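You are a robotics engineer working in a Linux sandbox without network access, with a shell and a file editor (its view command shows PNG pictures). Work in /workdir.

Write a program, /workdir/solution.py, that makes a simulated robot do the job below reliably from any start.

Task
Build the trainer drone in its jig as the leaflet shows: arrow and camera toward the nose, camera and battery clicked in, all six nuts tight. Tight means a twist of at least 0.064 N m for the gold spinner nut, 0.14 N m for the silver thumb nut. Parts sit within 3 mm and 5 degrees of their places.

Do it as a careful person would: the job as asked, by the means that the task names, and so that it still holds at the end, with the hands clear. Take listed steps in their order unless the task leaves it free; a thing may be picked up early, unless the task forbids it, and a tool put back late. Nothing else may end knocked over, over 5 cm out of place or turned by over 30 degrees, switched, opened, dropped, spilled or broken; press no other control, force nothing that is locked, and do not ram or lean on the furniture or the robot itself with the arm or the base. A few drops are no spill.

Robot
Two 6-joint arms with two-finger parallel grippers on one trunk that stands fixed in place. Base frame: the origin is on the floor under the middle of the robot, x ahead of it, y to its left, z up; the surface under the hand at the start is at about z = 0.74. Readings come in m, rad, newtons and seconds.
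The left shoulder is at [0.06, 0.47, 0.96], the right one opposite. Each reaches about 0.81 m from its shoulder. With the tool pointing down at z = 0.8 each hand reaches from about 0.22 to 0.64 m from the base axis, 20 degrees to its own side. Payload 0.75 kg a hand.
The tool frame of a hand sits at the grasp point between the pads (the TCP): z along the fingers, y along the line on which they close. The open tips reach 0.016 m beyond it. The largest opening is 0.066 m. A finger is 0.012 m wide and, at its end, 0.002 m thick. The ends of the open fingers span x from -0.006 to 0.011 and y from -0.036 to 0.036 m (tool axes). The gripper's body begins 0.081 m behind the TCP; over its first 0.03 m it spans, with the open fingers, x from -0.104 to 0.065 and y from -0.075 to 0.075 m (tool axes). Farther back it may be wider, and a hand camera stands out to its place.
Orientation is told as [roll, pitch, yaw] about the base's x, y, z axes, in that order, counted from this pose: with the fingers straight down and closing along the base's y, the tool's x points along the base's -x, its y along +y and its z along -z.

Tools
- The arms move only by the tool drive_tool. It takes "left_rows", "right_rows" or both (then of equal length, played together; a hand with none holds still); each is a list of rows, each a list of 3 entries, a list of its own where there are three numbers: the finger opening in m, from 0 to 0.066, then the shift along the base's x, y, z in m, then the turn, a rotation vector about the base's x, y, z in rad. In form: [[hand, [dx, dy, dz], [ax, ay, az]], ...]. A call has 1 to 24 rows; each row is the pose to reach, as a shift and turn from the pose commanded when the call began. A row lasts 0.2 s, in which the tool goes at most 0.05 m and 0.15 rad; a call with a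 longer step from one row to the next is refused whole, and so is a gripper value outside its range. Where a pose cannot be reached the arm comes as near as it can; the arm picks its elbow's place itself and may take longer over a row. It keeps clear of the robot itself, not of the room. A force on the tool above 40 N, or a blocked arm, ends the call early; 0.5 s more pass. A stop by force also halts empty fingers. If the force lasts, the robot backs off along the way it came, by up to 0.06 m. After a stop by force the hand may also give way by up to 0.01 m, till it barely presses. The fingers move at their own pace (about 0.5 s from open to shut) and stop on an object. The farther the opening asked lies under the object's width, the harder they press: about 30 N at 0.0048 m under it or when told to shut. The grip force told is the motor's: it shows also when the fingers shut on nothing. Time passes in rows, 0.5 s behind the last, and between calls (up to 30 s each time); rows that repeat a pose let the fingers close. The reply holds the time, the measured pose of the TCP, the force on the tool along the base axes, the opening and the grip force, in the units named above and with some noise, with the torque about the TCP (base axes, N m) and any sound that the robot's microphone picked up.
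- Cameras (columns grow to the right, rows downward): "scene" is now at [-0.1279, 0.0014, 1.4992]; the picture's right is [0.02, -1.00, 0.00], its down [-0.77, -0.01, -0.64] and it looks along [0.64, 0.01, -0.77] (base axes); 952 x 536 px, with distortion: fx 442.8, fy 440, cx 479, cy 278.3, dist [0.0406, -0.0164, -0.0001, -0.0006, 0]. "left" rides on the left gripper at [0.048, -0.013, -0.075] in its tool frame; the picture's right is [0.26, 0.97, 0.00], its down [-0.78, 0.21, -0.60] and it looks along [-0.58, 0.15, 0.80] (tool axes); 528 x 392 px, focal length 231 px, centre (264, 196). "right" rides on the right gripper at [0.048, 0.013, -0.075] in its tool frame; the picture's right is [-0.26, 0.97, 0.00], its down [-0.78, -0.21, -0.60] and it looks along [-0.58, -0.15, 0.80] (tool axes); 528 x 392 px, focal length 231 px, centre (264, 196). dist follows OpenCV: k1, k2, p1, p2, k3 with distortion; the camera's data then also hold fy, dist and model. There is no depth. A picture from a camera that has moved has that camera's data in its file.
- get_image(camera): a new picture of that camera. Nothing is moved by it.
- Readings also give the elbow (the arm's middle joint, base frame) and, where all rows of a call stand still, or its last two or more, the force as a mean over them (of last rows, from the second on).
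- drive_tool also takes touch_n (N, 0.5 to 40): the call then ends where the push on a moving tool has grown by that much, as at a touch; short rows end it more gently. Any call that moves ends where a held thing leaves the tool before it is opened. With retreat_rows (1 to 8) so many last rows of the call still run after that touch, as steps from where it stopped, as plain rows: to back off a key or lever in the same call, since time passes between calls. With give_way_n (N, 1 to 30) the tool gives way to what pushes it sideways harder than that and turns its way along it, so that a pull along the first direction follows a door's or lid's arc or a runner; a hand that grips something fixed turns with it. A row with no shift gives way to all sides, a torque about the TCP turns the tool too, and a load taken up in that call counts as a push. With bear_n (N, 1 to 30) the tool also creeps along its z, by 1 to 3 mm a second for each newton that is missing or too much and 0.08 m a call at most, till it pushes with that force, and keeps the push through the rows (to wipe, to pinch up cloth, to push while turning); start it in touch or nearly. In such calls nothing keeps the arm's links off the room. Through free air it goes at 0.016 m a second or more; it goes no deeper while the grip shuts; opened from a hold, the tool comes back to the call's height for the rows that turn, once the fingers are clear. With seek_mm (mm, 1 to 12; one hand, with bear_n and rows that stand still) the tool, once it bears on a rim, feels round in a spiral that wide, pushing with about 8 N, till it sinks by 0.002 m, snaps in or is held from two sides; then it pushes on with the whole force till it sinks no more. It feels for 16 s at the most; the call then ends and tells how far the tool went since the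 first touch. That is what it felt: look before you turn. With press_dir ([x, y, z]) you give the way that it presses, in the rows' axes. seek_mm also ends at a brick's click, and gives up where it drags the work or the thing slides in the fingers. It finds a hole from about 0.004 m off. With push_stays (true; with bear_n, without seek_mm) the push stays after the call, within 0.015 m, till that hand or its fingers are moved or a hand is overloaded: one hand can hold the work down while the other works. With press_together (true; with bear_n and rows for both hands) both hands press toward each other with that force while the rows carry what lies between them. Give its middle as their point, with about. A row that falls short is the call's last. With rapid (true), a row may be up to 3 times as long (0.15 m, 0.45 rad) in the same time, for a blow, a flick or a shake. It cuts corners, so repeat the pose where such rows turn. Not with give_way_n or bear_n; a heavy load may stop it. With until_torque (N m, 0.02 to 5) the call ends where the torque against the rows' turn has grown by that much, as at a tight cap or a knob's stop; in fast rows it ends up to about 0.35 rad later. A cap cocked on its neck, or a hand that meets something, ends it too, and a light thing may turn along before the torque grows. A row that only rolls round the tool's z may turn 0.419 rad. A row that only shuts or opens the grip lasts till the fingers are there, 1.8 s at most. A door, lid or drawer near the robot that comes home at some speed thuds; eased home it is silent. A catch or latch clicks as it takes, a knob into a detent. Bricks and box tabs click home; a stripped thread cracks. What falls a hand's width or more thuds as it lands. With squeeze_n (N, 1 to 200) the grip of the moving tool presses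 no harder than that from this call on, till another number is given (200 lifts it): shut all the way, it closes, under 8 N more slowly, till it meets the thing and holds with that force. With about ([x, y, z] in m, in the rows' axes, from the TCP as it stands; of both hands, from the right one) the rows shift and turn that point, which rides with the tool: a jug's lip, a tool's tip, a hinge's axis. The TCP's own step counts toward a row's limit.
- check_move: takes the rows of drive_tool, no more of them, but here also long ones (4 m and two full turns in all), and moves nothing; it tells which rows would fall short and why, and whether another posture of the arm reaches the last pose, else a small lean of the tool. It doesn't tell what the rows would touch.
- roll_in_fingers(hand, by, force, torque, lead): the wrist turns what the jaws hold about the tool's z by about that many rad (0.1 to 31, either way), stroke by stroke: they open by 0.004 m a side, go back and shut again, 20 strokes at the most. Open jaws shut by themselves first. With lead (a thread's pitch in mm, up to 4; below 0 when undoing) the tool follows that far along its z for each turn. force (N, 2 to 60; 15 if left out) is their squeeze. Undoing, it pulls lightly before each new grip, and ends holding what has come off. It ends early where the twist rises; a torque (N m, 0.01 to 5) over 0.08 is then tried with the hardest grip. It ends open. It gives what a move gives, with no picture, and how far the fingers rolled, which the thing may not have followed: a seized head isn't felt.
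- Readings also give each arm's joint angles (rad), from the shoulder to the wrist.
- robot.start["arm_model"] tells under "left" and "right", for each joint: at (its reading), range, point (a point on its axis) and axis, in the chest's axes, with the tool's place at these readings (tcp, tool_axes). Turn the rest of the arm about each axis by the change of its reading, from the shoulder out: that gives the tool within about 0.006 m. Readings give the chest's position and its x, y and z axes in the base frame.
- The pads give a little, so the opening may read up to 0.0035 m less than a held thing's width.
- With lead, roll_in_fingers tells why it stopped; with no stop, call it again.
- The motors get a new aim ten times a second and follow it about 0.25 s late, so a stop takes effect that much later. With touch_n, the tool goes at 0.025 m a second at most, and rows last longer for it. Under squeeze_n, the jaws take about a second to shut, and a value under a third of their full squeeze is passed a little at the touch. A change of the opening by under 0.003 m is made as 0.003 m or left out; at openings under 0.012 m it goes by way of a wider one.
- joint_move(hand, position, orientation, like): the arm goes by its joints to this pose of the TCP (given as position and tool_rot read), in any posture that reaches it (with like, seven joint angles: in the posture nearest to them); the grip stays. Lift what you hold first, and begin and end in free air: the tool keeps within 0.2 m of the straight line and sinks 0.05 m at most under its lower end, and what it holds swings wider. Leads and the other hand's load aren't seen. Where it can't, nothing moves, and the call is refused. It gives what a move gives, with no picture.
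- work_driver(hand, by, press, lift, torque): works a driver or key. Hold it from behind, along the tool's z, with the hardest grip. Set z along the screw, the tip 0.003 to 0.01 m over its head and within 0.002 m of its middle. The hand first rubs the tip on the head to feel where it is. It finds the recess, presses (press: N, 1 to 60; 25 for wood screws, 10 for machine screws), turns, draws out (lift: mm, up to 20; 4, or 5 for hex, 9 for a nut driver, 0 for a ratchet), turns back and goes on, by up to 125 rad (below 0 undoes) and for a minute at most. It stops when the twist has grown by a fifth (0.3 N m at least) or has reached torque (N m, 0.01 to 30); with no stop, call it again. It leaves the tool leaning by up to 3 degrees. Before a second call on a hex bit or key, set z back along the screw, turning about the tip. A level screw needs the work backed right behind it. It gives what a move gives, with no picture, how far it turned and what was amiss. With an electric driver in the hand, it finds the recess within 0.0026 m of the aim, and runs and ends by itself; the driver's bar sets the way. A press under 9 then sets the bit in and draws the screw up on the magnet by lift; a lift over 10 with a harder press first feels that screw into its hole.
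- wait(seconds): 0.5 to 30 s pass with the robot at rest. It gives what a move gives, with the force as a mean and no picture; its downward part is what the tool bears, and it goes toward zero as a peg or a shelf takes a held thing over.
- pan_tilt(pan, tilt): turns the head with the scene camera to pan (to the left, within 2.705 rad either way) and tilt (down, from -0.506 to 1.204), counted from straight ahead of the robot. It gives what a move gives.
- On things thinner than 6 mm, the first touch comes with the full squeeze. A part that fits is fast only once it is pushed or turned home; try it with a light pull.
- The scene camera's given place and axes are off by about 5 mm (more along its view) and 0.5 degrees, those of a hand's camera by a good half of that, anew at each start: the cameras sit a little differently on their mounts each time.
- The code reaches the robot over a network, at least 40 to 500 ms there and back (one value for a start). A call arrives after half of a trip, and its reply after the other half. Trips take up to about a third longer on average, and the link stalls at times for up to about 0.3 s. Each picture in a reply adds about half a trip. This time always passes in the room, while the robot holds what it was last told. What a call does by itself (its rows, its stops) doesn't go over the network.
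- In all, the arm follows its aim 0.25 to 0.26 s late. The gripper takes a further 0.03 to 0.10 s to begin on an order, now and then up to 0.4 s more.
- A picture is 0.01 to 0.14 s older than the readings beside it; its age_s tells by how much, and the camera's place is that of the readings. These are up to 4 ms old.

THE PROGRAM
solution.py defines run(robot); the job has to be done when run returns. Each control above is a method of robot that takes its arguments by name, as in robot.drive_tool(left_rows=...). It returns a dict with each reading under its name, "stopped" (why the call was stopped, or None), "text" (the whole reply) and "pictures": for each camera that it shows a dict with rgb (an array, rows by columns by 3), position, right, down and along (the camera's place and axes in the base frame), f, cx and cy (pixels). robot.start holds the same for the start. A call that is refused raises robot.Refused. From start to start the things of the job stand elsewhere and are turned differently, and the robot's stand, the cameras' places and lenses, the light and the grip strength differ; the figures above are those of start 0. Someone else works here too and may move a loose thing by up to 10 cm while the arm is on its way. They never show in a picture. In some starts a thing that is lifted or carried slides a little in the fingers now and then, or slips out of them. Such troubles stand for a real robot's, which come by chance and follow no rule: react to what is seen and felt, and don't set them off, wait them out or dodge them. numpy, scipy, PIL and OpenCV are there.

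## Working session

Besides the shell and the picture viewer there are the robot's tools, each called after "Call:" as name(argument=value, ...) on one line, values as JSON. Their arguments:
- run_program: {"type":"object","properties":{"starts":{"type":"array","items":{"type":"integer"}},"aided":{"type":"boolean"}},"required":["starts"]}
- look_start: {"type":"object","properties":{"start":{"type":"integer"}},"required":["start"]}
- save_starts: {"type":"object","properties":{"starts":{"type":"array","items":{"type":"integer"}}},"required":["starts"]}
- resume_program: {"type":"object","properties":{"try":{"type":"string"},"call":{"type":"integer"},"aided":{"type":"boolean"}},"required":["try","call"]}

Start 0 reads:
clock: 0.0
left_position: [0.3232, 0.1455, 1.0046]
left_tool_rot: [0.009, 0.007, 0.0]
left_wrist_force: [-0.2, -0.8, 0.3]
left_ft_torque: [0.05, 0.08, 0.02]
left_width: 0.0661
left_grip_force: 0.3
left_joint angles: [0.89, 0.215, 0.0, 1.477, 0.0, 1.461, 0.888]
left_elbow: [0.1371, 0.375, 1.24]
right_position: [0.3206, -0.1503, 1.0476]
right_tool_rot: [-0.009, 0.006, 0.002]
right_wrist_force: [-0.3, -0.5, 0.0]
right_ft_torque: [0.04, -0.04, 0.02]
right_width: 0.0661
right_grip_force: 0.1
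right_joint angles: [0.887, 0.187, 0.0, 1.37, 0.0, 1.593, 0.883]
right_elbow: [0.132, -0.381, 1.2441]
chest position: [-0.0002, 0.0, 0.96]
chest axes: [[1.0, 0.0, 0.0], [0.0, 1.0, 0.0], [0.0, 0.0, 1.0]]
head pan, tilt: [0.017, 0.874]
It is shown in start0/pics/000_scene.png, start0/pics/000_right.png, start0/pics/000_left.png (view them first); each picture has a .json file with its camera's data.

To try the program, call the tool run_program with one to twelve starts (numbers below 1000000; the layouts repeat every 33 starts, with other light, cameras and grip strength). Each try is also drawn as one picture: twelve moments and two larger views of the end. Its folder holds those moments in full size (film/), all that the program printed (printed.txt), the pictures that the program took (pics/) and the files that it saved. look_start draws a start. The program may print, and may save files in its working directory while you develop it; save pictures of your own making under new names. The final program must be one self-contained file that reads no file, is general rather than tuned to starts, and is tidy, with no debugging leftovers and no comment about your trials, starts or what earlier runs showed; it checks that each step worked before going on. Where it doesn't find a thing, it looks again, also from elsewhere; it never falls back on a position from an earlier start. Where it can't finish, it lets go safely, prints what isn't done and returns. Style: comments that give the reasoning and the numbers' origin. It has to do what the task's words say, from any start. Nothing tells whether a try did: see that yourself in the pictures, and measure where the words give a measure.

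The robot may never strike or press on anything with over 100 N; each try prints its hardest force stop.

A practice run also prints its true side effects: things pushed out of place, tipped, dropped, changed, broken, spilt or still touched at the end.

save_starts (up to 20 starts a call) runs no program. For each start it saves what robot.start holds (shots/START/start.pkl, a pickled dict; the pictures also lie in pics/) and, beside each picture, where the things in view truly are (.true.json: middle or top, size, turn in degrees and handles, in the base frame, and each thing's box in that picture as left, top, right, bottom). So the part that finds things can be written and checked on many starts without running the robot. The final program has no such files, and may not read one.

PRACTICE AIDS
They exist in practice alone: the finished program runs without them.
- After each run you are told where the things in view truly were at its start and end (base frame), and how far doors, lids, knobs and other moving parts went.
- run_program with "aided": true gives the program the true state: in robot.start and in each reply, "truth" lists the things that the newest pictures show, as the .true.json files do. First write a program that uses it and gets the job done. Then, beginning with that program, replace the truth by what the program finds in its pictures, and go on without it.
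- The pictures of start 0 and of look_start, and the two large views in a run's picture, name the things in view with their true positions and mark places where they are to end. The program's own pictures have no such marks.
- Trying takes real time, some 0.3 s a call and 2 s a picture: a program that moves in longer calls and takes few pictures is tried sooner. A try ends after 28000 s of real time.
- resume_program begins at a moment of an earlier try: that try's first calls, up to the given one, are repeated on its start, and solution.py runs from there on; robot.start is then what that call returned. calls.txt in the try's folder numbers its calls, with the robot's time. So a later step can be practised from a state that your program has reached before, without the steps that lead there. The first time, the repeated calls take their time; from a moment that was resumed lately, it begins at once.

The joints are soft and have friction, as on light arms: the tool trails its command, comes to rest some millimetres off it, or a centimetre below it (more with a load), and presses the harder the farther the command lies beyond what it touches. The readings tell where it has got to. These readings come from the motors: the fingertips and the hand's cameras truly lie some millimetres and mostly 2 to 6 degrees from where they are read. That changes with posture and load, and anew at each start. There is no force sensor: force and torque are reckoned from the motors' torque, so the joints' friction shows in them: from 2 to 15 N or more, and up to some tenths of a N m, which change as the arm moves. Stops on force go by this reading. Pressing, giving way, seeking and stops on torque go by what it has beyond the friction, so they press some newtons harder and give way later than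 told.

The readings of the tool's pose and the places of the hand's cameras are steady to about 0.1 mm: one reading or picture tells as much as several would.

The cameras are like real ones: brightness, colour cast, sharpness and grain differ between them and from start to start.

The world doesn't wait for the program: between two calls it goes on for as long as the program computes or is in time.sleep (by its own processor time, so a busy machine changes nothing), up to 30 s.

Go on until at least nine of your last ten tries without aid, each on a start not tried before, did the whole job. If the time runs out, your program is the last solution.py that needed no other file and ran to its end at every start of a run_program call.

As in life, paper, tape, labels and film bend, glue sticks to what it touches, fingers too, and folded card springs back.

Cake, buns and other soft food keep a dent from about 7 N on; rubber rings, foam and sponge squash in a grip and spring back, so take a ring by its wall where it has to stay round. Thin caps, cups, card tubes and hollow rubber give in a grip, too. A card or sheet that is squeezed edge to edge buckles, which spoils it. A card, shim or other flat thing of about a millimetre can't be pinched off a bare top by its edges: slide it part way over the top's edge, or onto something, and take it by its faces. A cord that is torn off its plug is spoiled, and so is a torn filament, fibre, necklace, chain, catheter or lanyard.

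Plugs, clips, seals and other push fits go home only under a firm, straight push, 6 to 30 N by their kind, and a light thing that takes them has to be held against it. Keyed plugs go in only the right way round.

```bash
cd /workdir; ls -laR . | head -50; nproc; free -g; python3 -c "import sys,numpy,scipy,cv2,PIL;print(sys.version,numpy.__version__,scipy.__version__,cv2.__version__,PIL.__version__)"; pip list 2>/dev/null
```

```text
.:
total 16
drwxr-xr-x  4 agent agent 4096 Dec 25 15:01 .
drwxr-xr-x 22 root  root  4096 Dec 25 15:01 ..
drwxr-xr-x  2 agent agent 4096 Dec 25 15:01 pics
drwxr-xr-x  3 agent agent 4096 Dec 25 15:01 start0

./pics:
total 8
drwxr-xr-x 2 agent agent 4096 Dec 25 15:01 .
drwxr-xr-x 4 agent agent 4096 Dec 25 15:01 ..

./start0:
total 12
drwxr-xr-x 3 agent agent 4096 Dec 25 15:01 .
drwxr-xr-x 4 agent agent 4096 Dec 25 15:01 ..
drwxr-xr-x 2 agent agent 4096 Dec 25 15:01 pics

./start0/pics:
total 1368
drwxr-xr-x 2 agent agent   4096 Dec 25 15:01 .
drwxr-xr-x 3 agent agent   4096 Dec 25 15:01 ..
-rw-r--r-- 1 agent agent    198 Jan  1  1970 000_left.json
-rw-r--r-- 1 agent agent 320759 Jan  1  1970 000_left.png
-rw-r--r-- 1 agent agent    201 Jan  1  1970 000_right.json
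-rw-r--r-- 1 agent agent 315185 Jan  1  1970 000_right.png
-rw-r--r-- 1 agent agent    279 Jan  1  1970 000_scene.json
-rw-r--r-- 1 agent agent 740064 Jan  1  1970 000_scene.png
2
               total        used        free      shared  buff/cache   available
Mem:               3           0           3           0           0           3
Swap:              0           0           0
3.13.15 (main, Aug  5 2026, 12:25:43) [GCC 15.3.0] 2.3.5 1.16.1 4.12.0 12.3.0
```

View /workdir/start0/pics/000_scene.png

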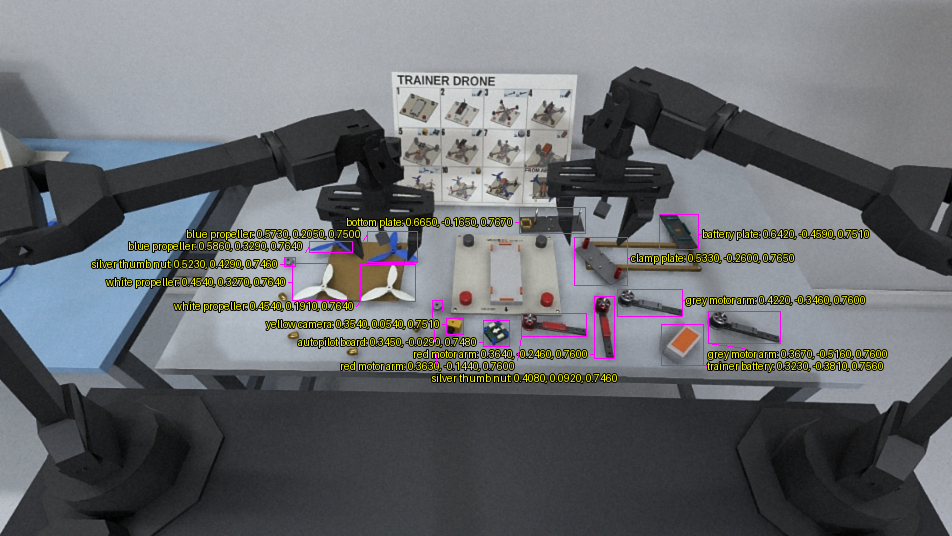

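View /workdir/start0/pics/000_right.png

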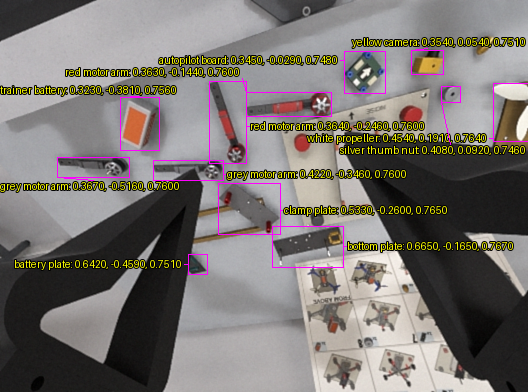

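View /workdir/start0/pics/000_left.png

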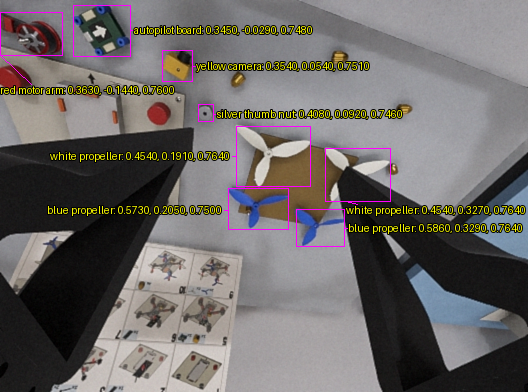

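Call:
save_starts(starts=[0,1,2,3,4,5,6,7,8,9,10,11,12,13,14,15,16,17,18,19])

```text
shots/0: start.pkl, pics/000_scene.true.json, pics/000_right.true.json, pics/000_left.true.json
shots/1: start.pkl, pics/000_scene.true.json, pics/000_right.true.json, pics/000_left.true.json
shots/2: start.pkl, pics/000_scene.true.json, pics/000_right.true.json, pics/000_left.true.json
shots/3: start.pkl, pics/000_scene.true.json, pics/000_right.true.json, pics/000_left.true.json
shots/4: start.pkl, pics/000_scene.true.json, pics/000_right.true.json, pics/000_left.true.json
shots/5: start.pkl, pics/000_scene.true.json, pics/000_right.true.json, pics/000_left.true.json
shots/6: start.pkl, pics/000_scene.true.json, pics/000_right.true.json, pics/000_left.true.json
shots/7: start.pkl, pics/000_scene.true.json, pics/000_right.true.json, pics/000_left.true.json
shots/8: start.pkl, pics/000_scene.true.json, pics/000_right.true.json, pics/000_left.true.json
shots/9: start.pkl, pics/000_scene.true.json, pics/000_right.true.json, pics/000_left.true.json
shots/10: start.pkl, pics/000_scene.true.json, pics/000_right.true.json, pics/000_left.true.json
shots/11: start.pkl, pics/000_scene.true.json, pics/000_right.true.json, pics/000_left.true.json
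shots/12: start.pkl, pics/000_scene.true.json, pics/000_right.true.json, pics/000_left.true.json
shots/13: start.pkl, pics/000_scene.true.json, pics/000_right.true.json, pics/000_left.true.json
shots/14: start.pkl, pics/000_scene.true.json, pics/000_right.true.json, pics/000_left.true.json
shots/15: start.pkl, pics/000_scene.true.json, pics/000_right.true.json, pics/000_left.true.json
shots/16: start.pkl, pics/000_scene.true.json, pics/000_right.true.json, pics/000_left.true.json
shots/17: start.pkl, pics/000_scene.true.json, pics/000_right.true.json, pics/000_left.true.json
shots/18: start.pkl, pics/000_scene.true.json, pics/000_right.true.json, pics/000_left.true.json
shots/19: start.pkl, pics/000_scene.true.json, pics/000_right.true.json, pics/000_left.true.json
```

```bash
cd /workdir; cat start0/pics/*.json; ls -R shots | head -30
```

```text
{"position": [0.2763, 0.1317, 1.0795], "right": [-0.2573, 0.9663, 0.0106], "down": [0.7802, 0.2013, 0.5924], "along": [0.5702, 0.1607, -0.8056], "f": 231.2, "cx": 264.0, "cy": 196.0, "age_s": 0.017}{"position": [0.2732, -0.1369, 1.1222], "right": [0.2525, 0.9675, -0.0087], "down": [0.7806, -0.1984, 0.5927], "along": [0.5717, -0.1565, -0.8053], "f": 231.2, "cx": 264.0, "cy": 196.0, "age_s": 0.031}{"position": [-0.1279, 0.0014, 1.4992], "right": [0.0177, -0.9998, 0.0], "down": [-0.7676, -0.0136, -0.6408], "along": [0.6407, 0.0114, -0.7677], "f": 442.8, "cx": 479.0, "cy": 278.3, "fy": 440.0, "dist": [0.0406, -0.0164, -0.0001, -0.0006, 0], "model": "radial", "age_s": 0.045}shots:
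0
1
10
11
12
13
14
15
16
17
18
19
2
3
4
5
6
7
8
9

shots/0:
pics
start.pkl

shots/0/pics:
000_left.json
000_left.png
000_left.true.json
```

```bash
cd /workdir; cat shots/0/pics/000_scene.true.json; echo; python3 -c "
import pickle
s=pickle.load(open('shots/0/start.pkl','rb'))
for k,v in s.items():
    if k=='pictures':
        for c,p in v.items(): print(c,{a:(b if a!='rgb' else b.shape) for a,b in p.items()})
    else: print(repr(k),v)
"
```

```text
{"time_s": 0.0, "things": [{"name": "bottom plate", "centre": [0.665, -0.165, 0.767], "size": [0.056, 0.152, 0.054], "yaw": -176.0, "tilt": 0, "foot_top_z": [0.74, 0.794], "box": [519, 207, 585, 233]}, {"name": "red motor arm", "centre": [0.364, -0.246, 0.76], "size": [0.129, 0.031, 0.041], "yaw": -1.0, "tilt": 0, "foot_top_z": [0.74, 0.781], "box": [594, 296, 614, 358]}, {"name": "red motor arm", "centre": [0.363, -0.144, 0.76], "size": [0.129, 0.031, 0.041], "yaw": 82.0, "tilt": 0, "foot_top_z": [0.74, 0.781], "box": [521, 313, 586, 336]}, {"name": "grey motor arm", "centre": [0.422, -0.346, 0.76], "size": [0.129, 0.031, 0.041], "yaw": 76.0, "tilt": 0, "foot_top_z": [0.74, 0.781], "box": [617, 289, 682, 316]}, {"name": "grey motor arm", "centre": [0.367, -0.516, 0.76], "size": [0.129, 0.031, 0.041], "yaw": 72.0, "tilt": 0, "foot_top_z": [0.74, 0.781], "box": [708, 311, 780, 343]}, {"name": "clamp plate", "centre": [0.533, -0.26, 0.765], "size": [0.048, 0.122, 0.031], "yaw": -58.0, "tilt": 0, "foot_top_z": [0.75, 0.781], "box": [574, 237, 627, 285]}, {"name": "autopilot board", "centre": [0.345, -0.029, 0.748], "size": [0.038, 0.038, 0.017], "yaw": -146.0, "tilt": 0, "foot_top_z": [0.74, 0.757], "box": [483, 320, 509, 346]}, {"name": "battery plate", "centre": [0.642, -0.459, 0.751], "size": [0.044, 0.126, 0.01], "yaw":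 -84.0, "tilt": 5, "foot_top_z": [0.74, 0.762], "box": [659, 214, 698, 249]}, {"name": "white propeller", "centre": [0.454, 0.327, 0.764], "size": [0.098, 0.111, 0.007], "yaw": 0.0, "tilt": 0, "foot_top_z": [0.76, 0.767], "box": [292, 263, 347, 300]}, {"name": "blue propeller", "centre": [0.586, 0.329, 0.764], "size": [0.098, 0.111, 0.007], "yaw": 0.0, "tilt": 0, "foot_top_z": [0.76, 0.767], "box": [309, 241, 352, 252]}, {"name": "white propeller", "centre": [0.454, 0.191, 0.764], "size": [0.098, 0.111, 0.007], "yaw": 0.0, "tilt": 0, "foot_top_z": [0.76, 0.767], "box": [360, 264, 415, 301]}, {"name": "blue propeller", "centre": [0.573, 0.205, 0.75], "size": [0.098, 0.111, 0.007], "yaw": 6.0, "tilt": 0, "foot_top_z": [0.746, 0.753], "box": [367, 231, 417, 262]}, {"name": "yellow camera", "centre": [0.354, 0.054, 0.751], "size": [0.022, 0.027, 0.027], "yaw": 157.0, "tilt": 90, "foot_top_z": [0.74, 0.762], "box": [446, 318, 463, 334]}, {"name": "silver thumb nut", "centre": [0.408, 0.092, 0.746], "size": [0.02, 0.02, 0.013], "yaw": 147.0, "tilt": 0, "foot_top_z": [0.74, 0.753], "box": [432, 300, 442, 311]}, {"name": "silver thumb nut", "centre": [0.523, 0.429, 0.746], "size": [0.02, 0.02, 0.013], "yaw": -35.0, "tilt": 0, "foot_top_z": [0.74, 0.753], "box": [284, 257, 295, 266]}, {"name": "trainer battery", "centre": [0.323, -0.381, 0.756], "size": [0.035, 0.072, 0.032], "yaw": 45.0, "tilt": 0, "foot_top_z": [0.74, 0.772], "box": [661, 324, 703, 365]}]}
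'stopped' None
'text' clock: 0.0
left_position: [0.3232, 0.1455, 1.0046]
left_tool_rot: [0.009, 0.007, 0.0]
left_wrist_force: [-0.2, -0.8, 0.3]
left_ft_torque: [0.05, 0.08, 0.02]
left_width: 0.0661
left_grip_force: 0.3
left_joint angles: [0.89, 0.215, 0.0, 1.477, 0.0, 1.461, 0.888]
left_elbow: [0.1371, 0.375, 1.24]
right_position: [0.3206, -0.1503, 1.0476]
right_tool_rot: [-0.009, 0.006, 0.002]
right_wrist_force: [-0.3, -0.5, 0.0]
right_ft_torque: [0.04, -0.04, 0.02]
right_width: 0.0661
right_grip_force: 0.1
right_joint angles: [0.887, 0.187, 0.0, 1.37, 0.0, 1.593, 0.883]
right_elbow: [0.132, -0.381, 1.2441]
chest position: [-0.0002, 0.0, 0.96]
chest axes: [[1.0, 0.0, 0.0], [0.0, 1.0, 0.0], [0.0, 0.0, 1.0]]
head pan, tilt: [0.017, 0.874]
'clock' 0.0
'left_position' [0.3232, 0.1455, 1.0046]
'left_tool_rot' [0.009, 0.007, 0.0]
'left_wrist_force' [-0.2, -0.8, 0.3]
'left_ft_torque' [0.05, 0.08, 0.02]
'left_width' 0.0661
'left_grip_force' 0.3
'left_joint angles' [0.89, 0.215, 0.0, 1.477, 0.0, 1.461, 0.888]
'left_elbow' [0.1371, 0.375, 1.24]
'right_position' [0.3206, -0.1503, 1.0476]
'right_tool_rot' [-0.009, 0.006, 0.002]
'right_wrist_force' [-0.3, -0.5, 0.0]
'right_ft_torque' [0.04, -0.04, 0.02]
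'right_width' 0.0661
'right_grip_force' 0.1
'right_joint angles' [0.887, 0.187, 0.0, 1.37, 0.0, 1.593, 0.883]
'right_elbow' [0.132, -0.381, 1.2441]
'chest position' [-0.0002, 0.0, 0.96]
'chest axes' [[1.0, 0.0, 0.0], [0.0, 1.0, 0.0], [0.0, 0.0, 1.0]]
'head pan, tilt' [0.017, 0.874]
scene {'position': array([-1.2790e-01,  1.4000e-03,  1.4992e+00]), 'right': array([ 0.0177, -0.9998,  0.    ]), 'down': array([-0.7676, -0.0136, -0.6408]), 'along': array([ 0.6407,  0.0114, -0.7677]), 'f': 442.8, 'cx': 479.0, 'cy': 278.3, 'fy': 440.0, 'dist': array([ 0.0406, -0.0164, -0.0001, -0.0006,  0.    ]), 'model': 'radial', 'age_s': 0.045, 'rgb': (536, 952, 3)}
right {'position': array([ 0.2732, -0.1369,  1.1222]), 'right': array([ 0.2525,  0.9675, -0.0087]), 'down': array([ 0.7806, -0.1984,  0.5927]), 'along': array([ 0.5717, -0.1565, -0.8053]), 'f': 231.2, 'cx': 264.0, 'cy': 196.0, 'age_s': 0.031, 'rgb': (392, 528, 3)}
left {'position': array([0.2763, 0.1317, 1.0795]), 'right': array([-0.2573,  0.9663,  0.0106]), 'down': array([0.7802, 0.2013, 0.5924]), 'along': array([ 0.5702,  0.1607, -0.8056]), 'f': 231.2, 'cx': 264.0, 'cy': 196.0, 'age_s': 0.017, 'rgb': (392, 528, 3)}
'arm_model' {'left': {'at': [0.88959, 0.2152, 0.0, 1.4762, 0.00035, 1.46119, 0.88802], 'range': [[-3.05433, 3.05433], [-1.81514, 1.22173], [0.0, 0.0], [0.03491, 3.10669], [-3.05433, 3.05433], [-1.8326, 2.19911], [-3.05433, 3.05433]], 'point': [[0.06, 0.47, -0.048], [0.06, 0.47, 0.0], [0.06, 0.47, 0.0], [0.137, 0.375, 0.2804], [0.262, 0.2208, 0.2563], [0.3245, 0.1437, 0.2443], [0.3238, 0.1446, 0.1395]], 'axis': [[0.0, 0.0, -1.0], [0.7768, 0.6297, 0.0], [0.0, 0.0, 0.0], [0.7768, 0.6297, 0.0], [-0.6251, 0.7712, 0.1203], [0.7768, 0.6297, -0.0003], [0.0072, -0.0083, 0.9999]], 'slides': [False, False, False, False, False,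 False, False], 'tcp': [0.3232, 0.1453, 0.0445], 'tool_axes': [[-1.0, 0.0007, 0.0064], [0.0007, 1.0, 0.0083], [-0.0064, 0.0083, -0.9999]]}, 'right': {'at': [0.88645, 0.18727, 0.0, 1.37096, 0.0, 1.59366, 0.88401], 'range': [[-3.05433, 3.05433], [-1.81514, 1.22173], [0.0, 0.0], [0.03491, 3.10669], [-3.05433, 3.05433], [-1.8326, 2.19911], [-3.05433, 3.05433]], 'point': [[0.06, -0.47, -0.0481], [0.06, -0.47, 0.0], [0.06, -0.47, 0.0], [0.1323, -0.3814, 0.2837], [0.2587, -0.2264, 0.2862], [0.322, -0.149, 0.2874], [0.3213, -0.1498, 0.1827]], 'axis': [[0.0, 0.0, 1.0], [-0.7748, 0.6322, 0.0], [0.0, 0.0, 0.0], [-0.7748, 0.6322, 0.0], [0.6322, 0.7747, 0.0125], [-0.7748, 0.6322, 0.0], [-0.0065, -0.008, -0.9999]], 'slides': [False, False, False, False, False, False, False], 'tcp': [0.3207, -0.1506, 0.0877], 'tool_axes': [[-1.0, -0.0016, 0.0058], [-0.0016, 1.0, -0.008], [-0.0058, -0.008, -1.0]]}}
```

```bash
cd /workdir; mkdir -p tmp; python3 -c "
import cv2
im=cv2.imread('shots/0/pics/000_scene.png')
c=im[60:220,380:600]
cv2.imwrite('tmp/a.png',cv2.resize(c,None,fx=6,fy=6,interpolation=cv2.INTER_CUBIC))
c=im[190:380,260:800]
cv2.imwrite('tmp/b.png',cv2.resize(c,None,fx=3,fy=3,interpolation=cv2.INTER_CUBIC))
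"
```

```text
(no output)
```

View /workdir/tmp/a.png

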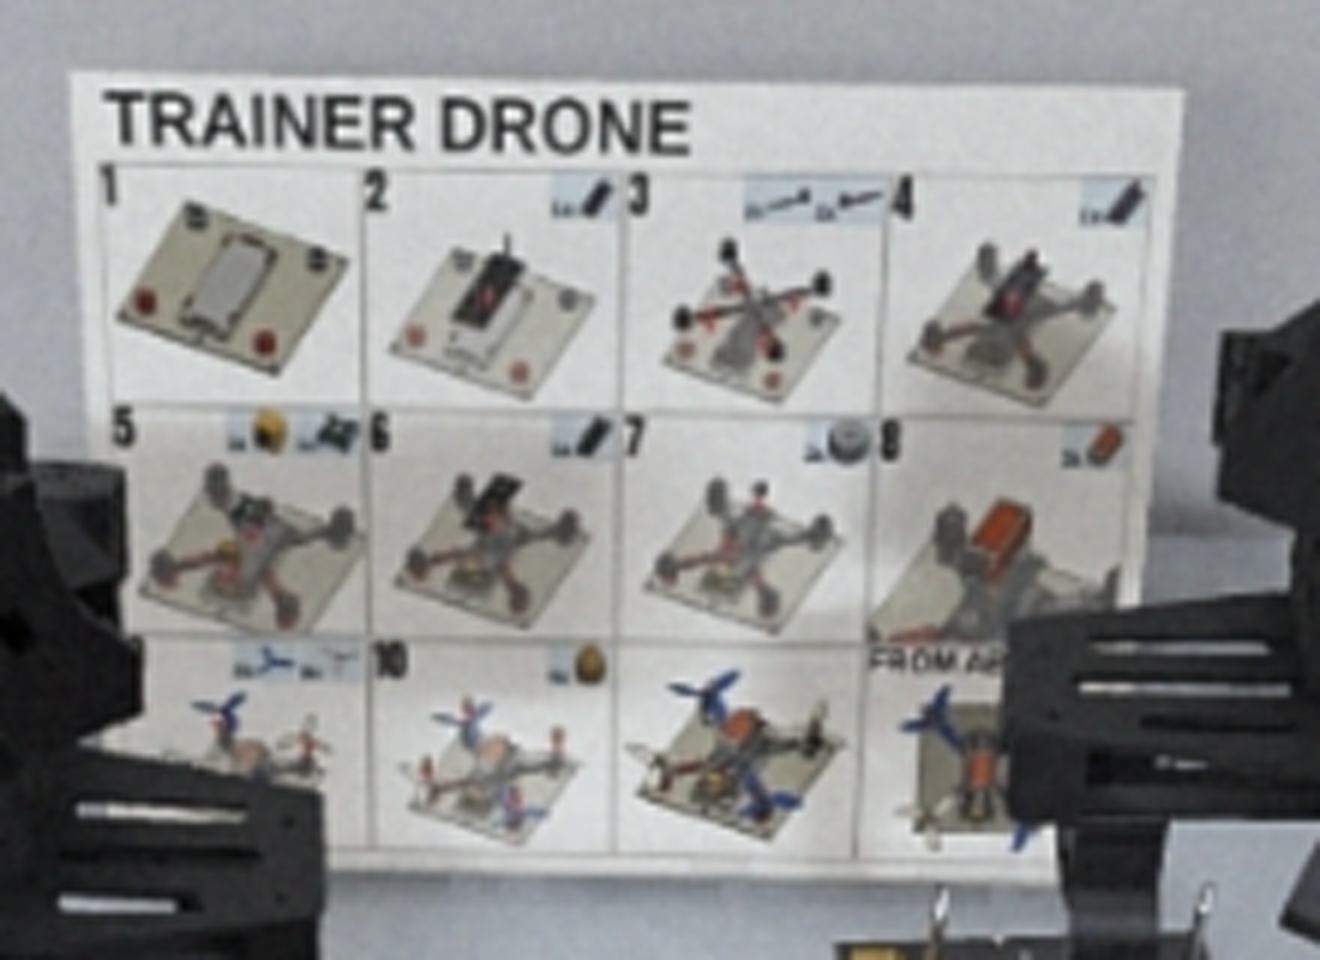

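View /workdir/tmp/b.png

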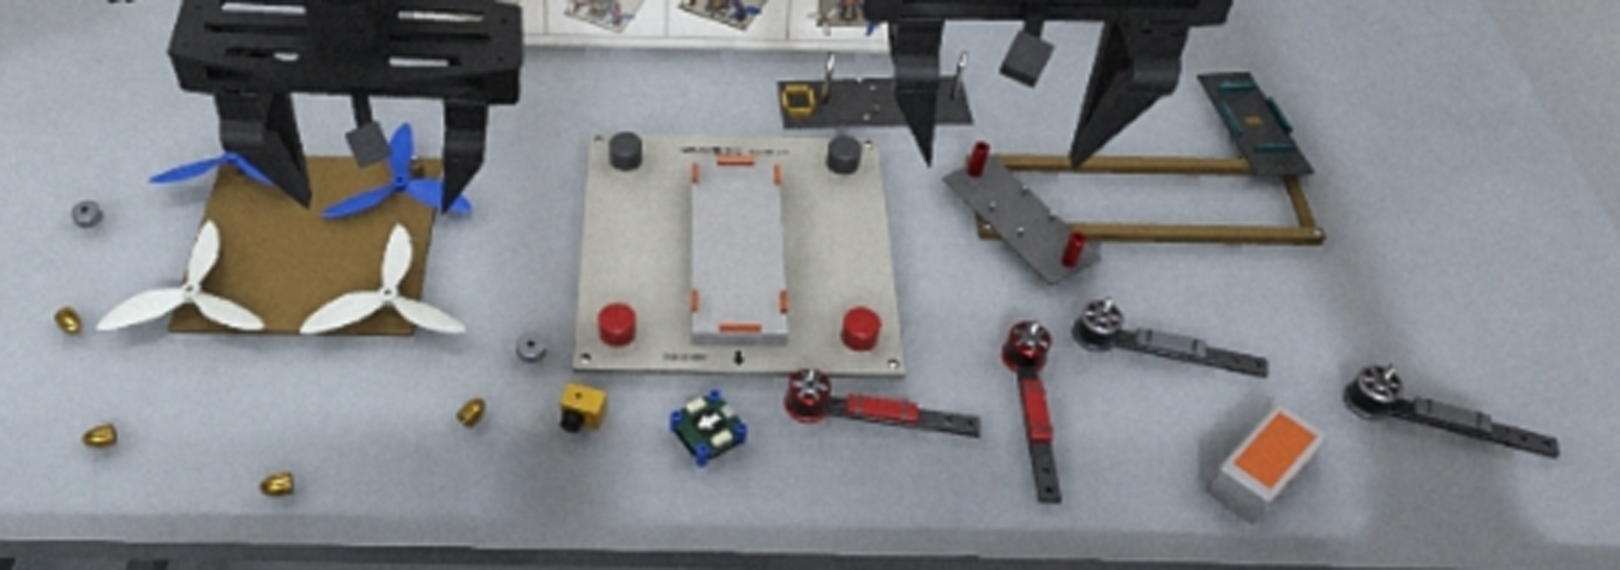

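Call:
save_starts(starts=[20,21,22,23,24,25,26,27,28,29,30,31,32])

```text
shots/20: start.pkl, pics/000_scene.true.json, pics/000_right.true.json, pics/000_left.true.json
shots/21: start.pkl, pics/000_scene.true.json, pics/000_right.true.json, pics/000_left.true.json
shots/22: start.pkl, pics/000_scene.true.json, pics/000_right.true.json, pics/000_left.true.json
shots/23: start.pkl, pics/000_scene.true.json, pics/000_right.true.json, pics/000_left.true.json
shots/24: start.pkl, pics/000_scene.true.json, pics/000_right.true.json, pics/000_left.true.json
shots/25: start.pkl, pics/000_scene.true.json, pics/000_right.true.json, pics/000_left.true.json
shots/26: start.pkl, pics/000_scene.true.json, pics/000_right.true.json, pics/000_left.true.json
shots/27: start.pkl, pics/000_scene.true.json, pics/000_right.true.json, pics/000_left.true.json
shots/28: start.pkl, pics/000_scene.true.json, pics/000_right.true.json, pics/000_left.true.json
shots/29: start.pkl, pics/000_scene.true.json, pics/000_right.true.json, pics/000_left.true.json
shots/30: start.pkl, pics/000_scene.true.json, pics/000_right.true.json, pics/000_left.true.json
shots/31: start.pkl, pics/000_scene.true.json, pics/000_right.true.json, pics/000_left.true.json
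shots/32: start.pkl, pics/000_scene.true.json, pics/000_right.true.json, pics/000_left.true.json
```

```bash
cd /workdir; python3 -c "
import cv2,numpy as np
for g in range(3):
  ims=[]
  for s in range(g*6+1,g*6+7):
    im=cv2.imread(f'shots/{s}/pics/000_scene.png')
    c=cv2.resize(im[150:420,130:830],None,fx=1.4,fy=1.4,interpolation=cv2.INTER_CUBIC)
    cv2.putText(c,str(s),(10,30),0,1,(0,0,255),2)
    ims.append(c)
  cv2.imwrite(f'tmp/g{g}.png',np.vstack([np.hstack(ims[i:i+2]) for i in (0,2,4)]))
"
```

```text
(no output)
```

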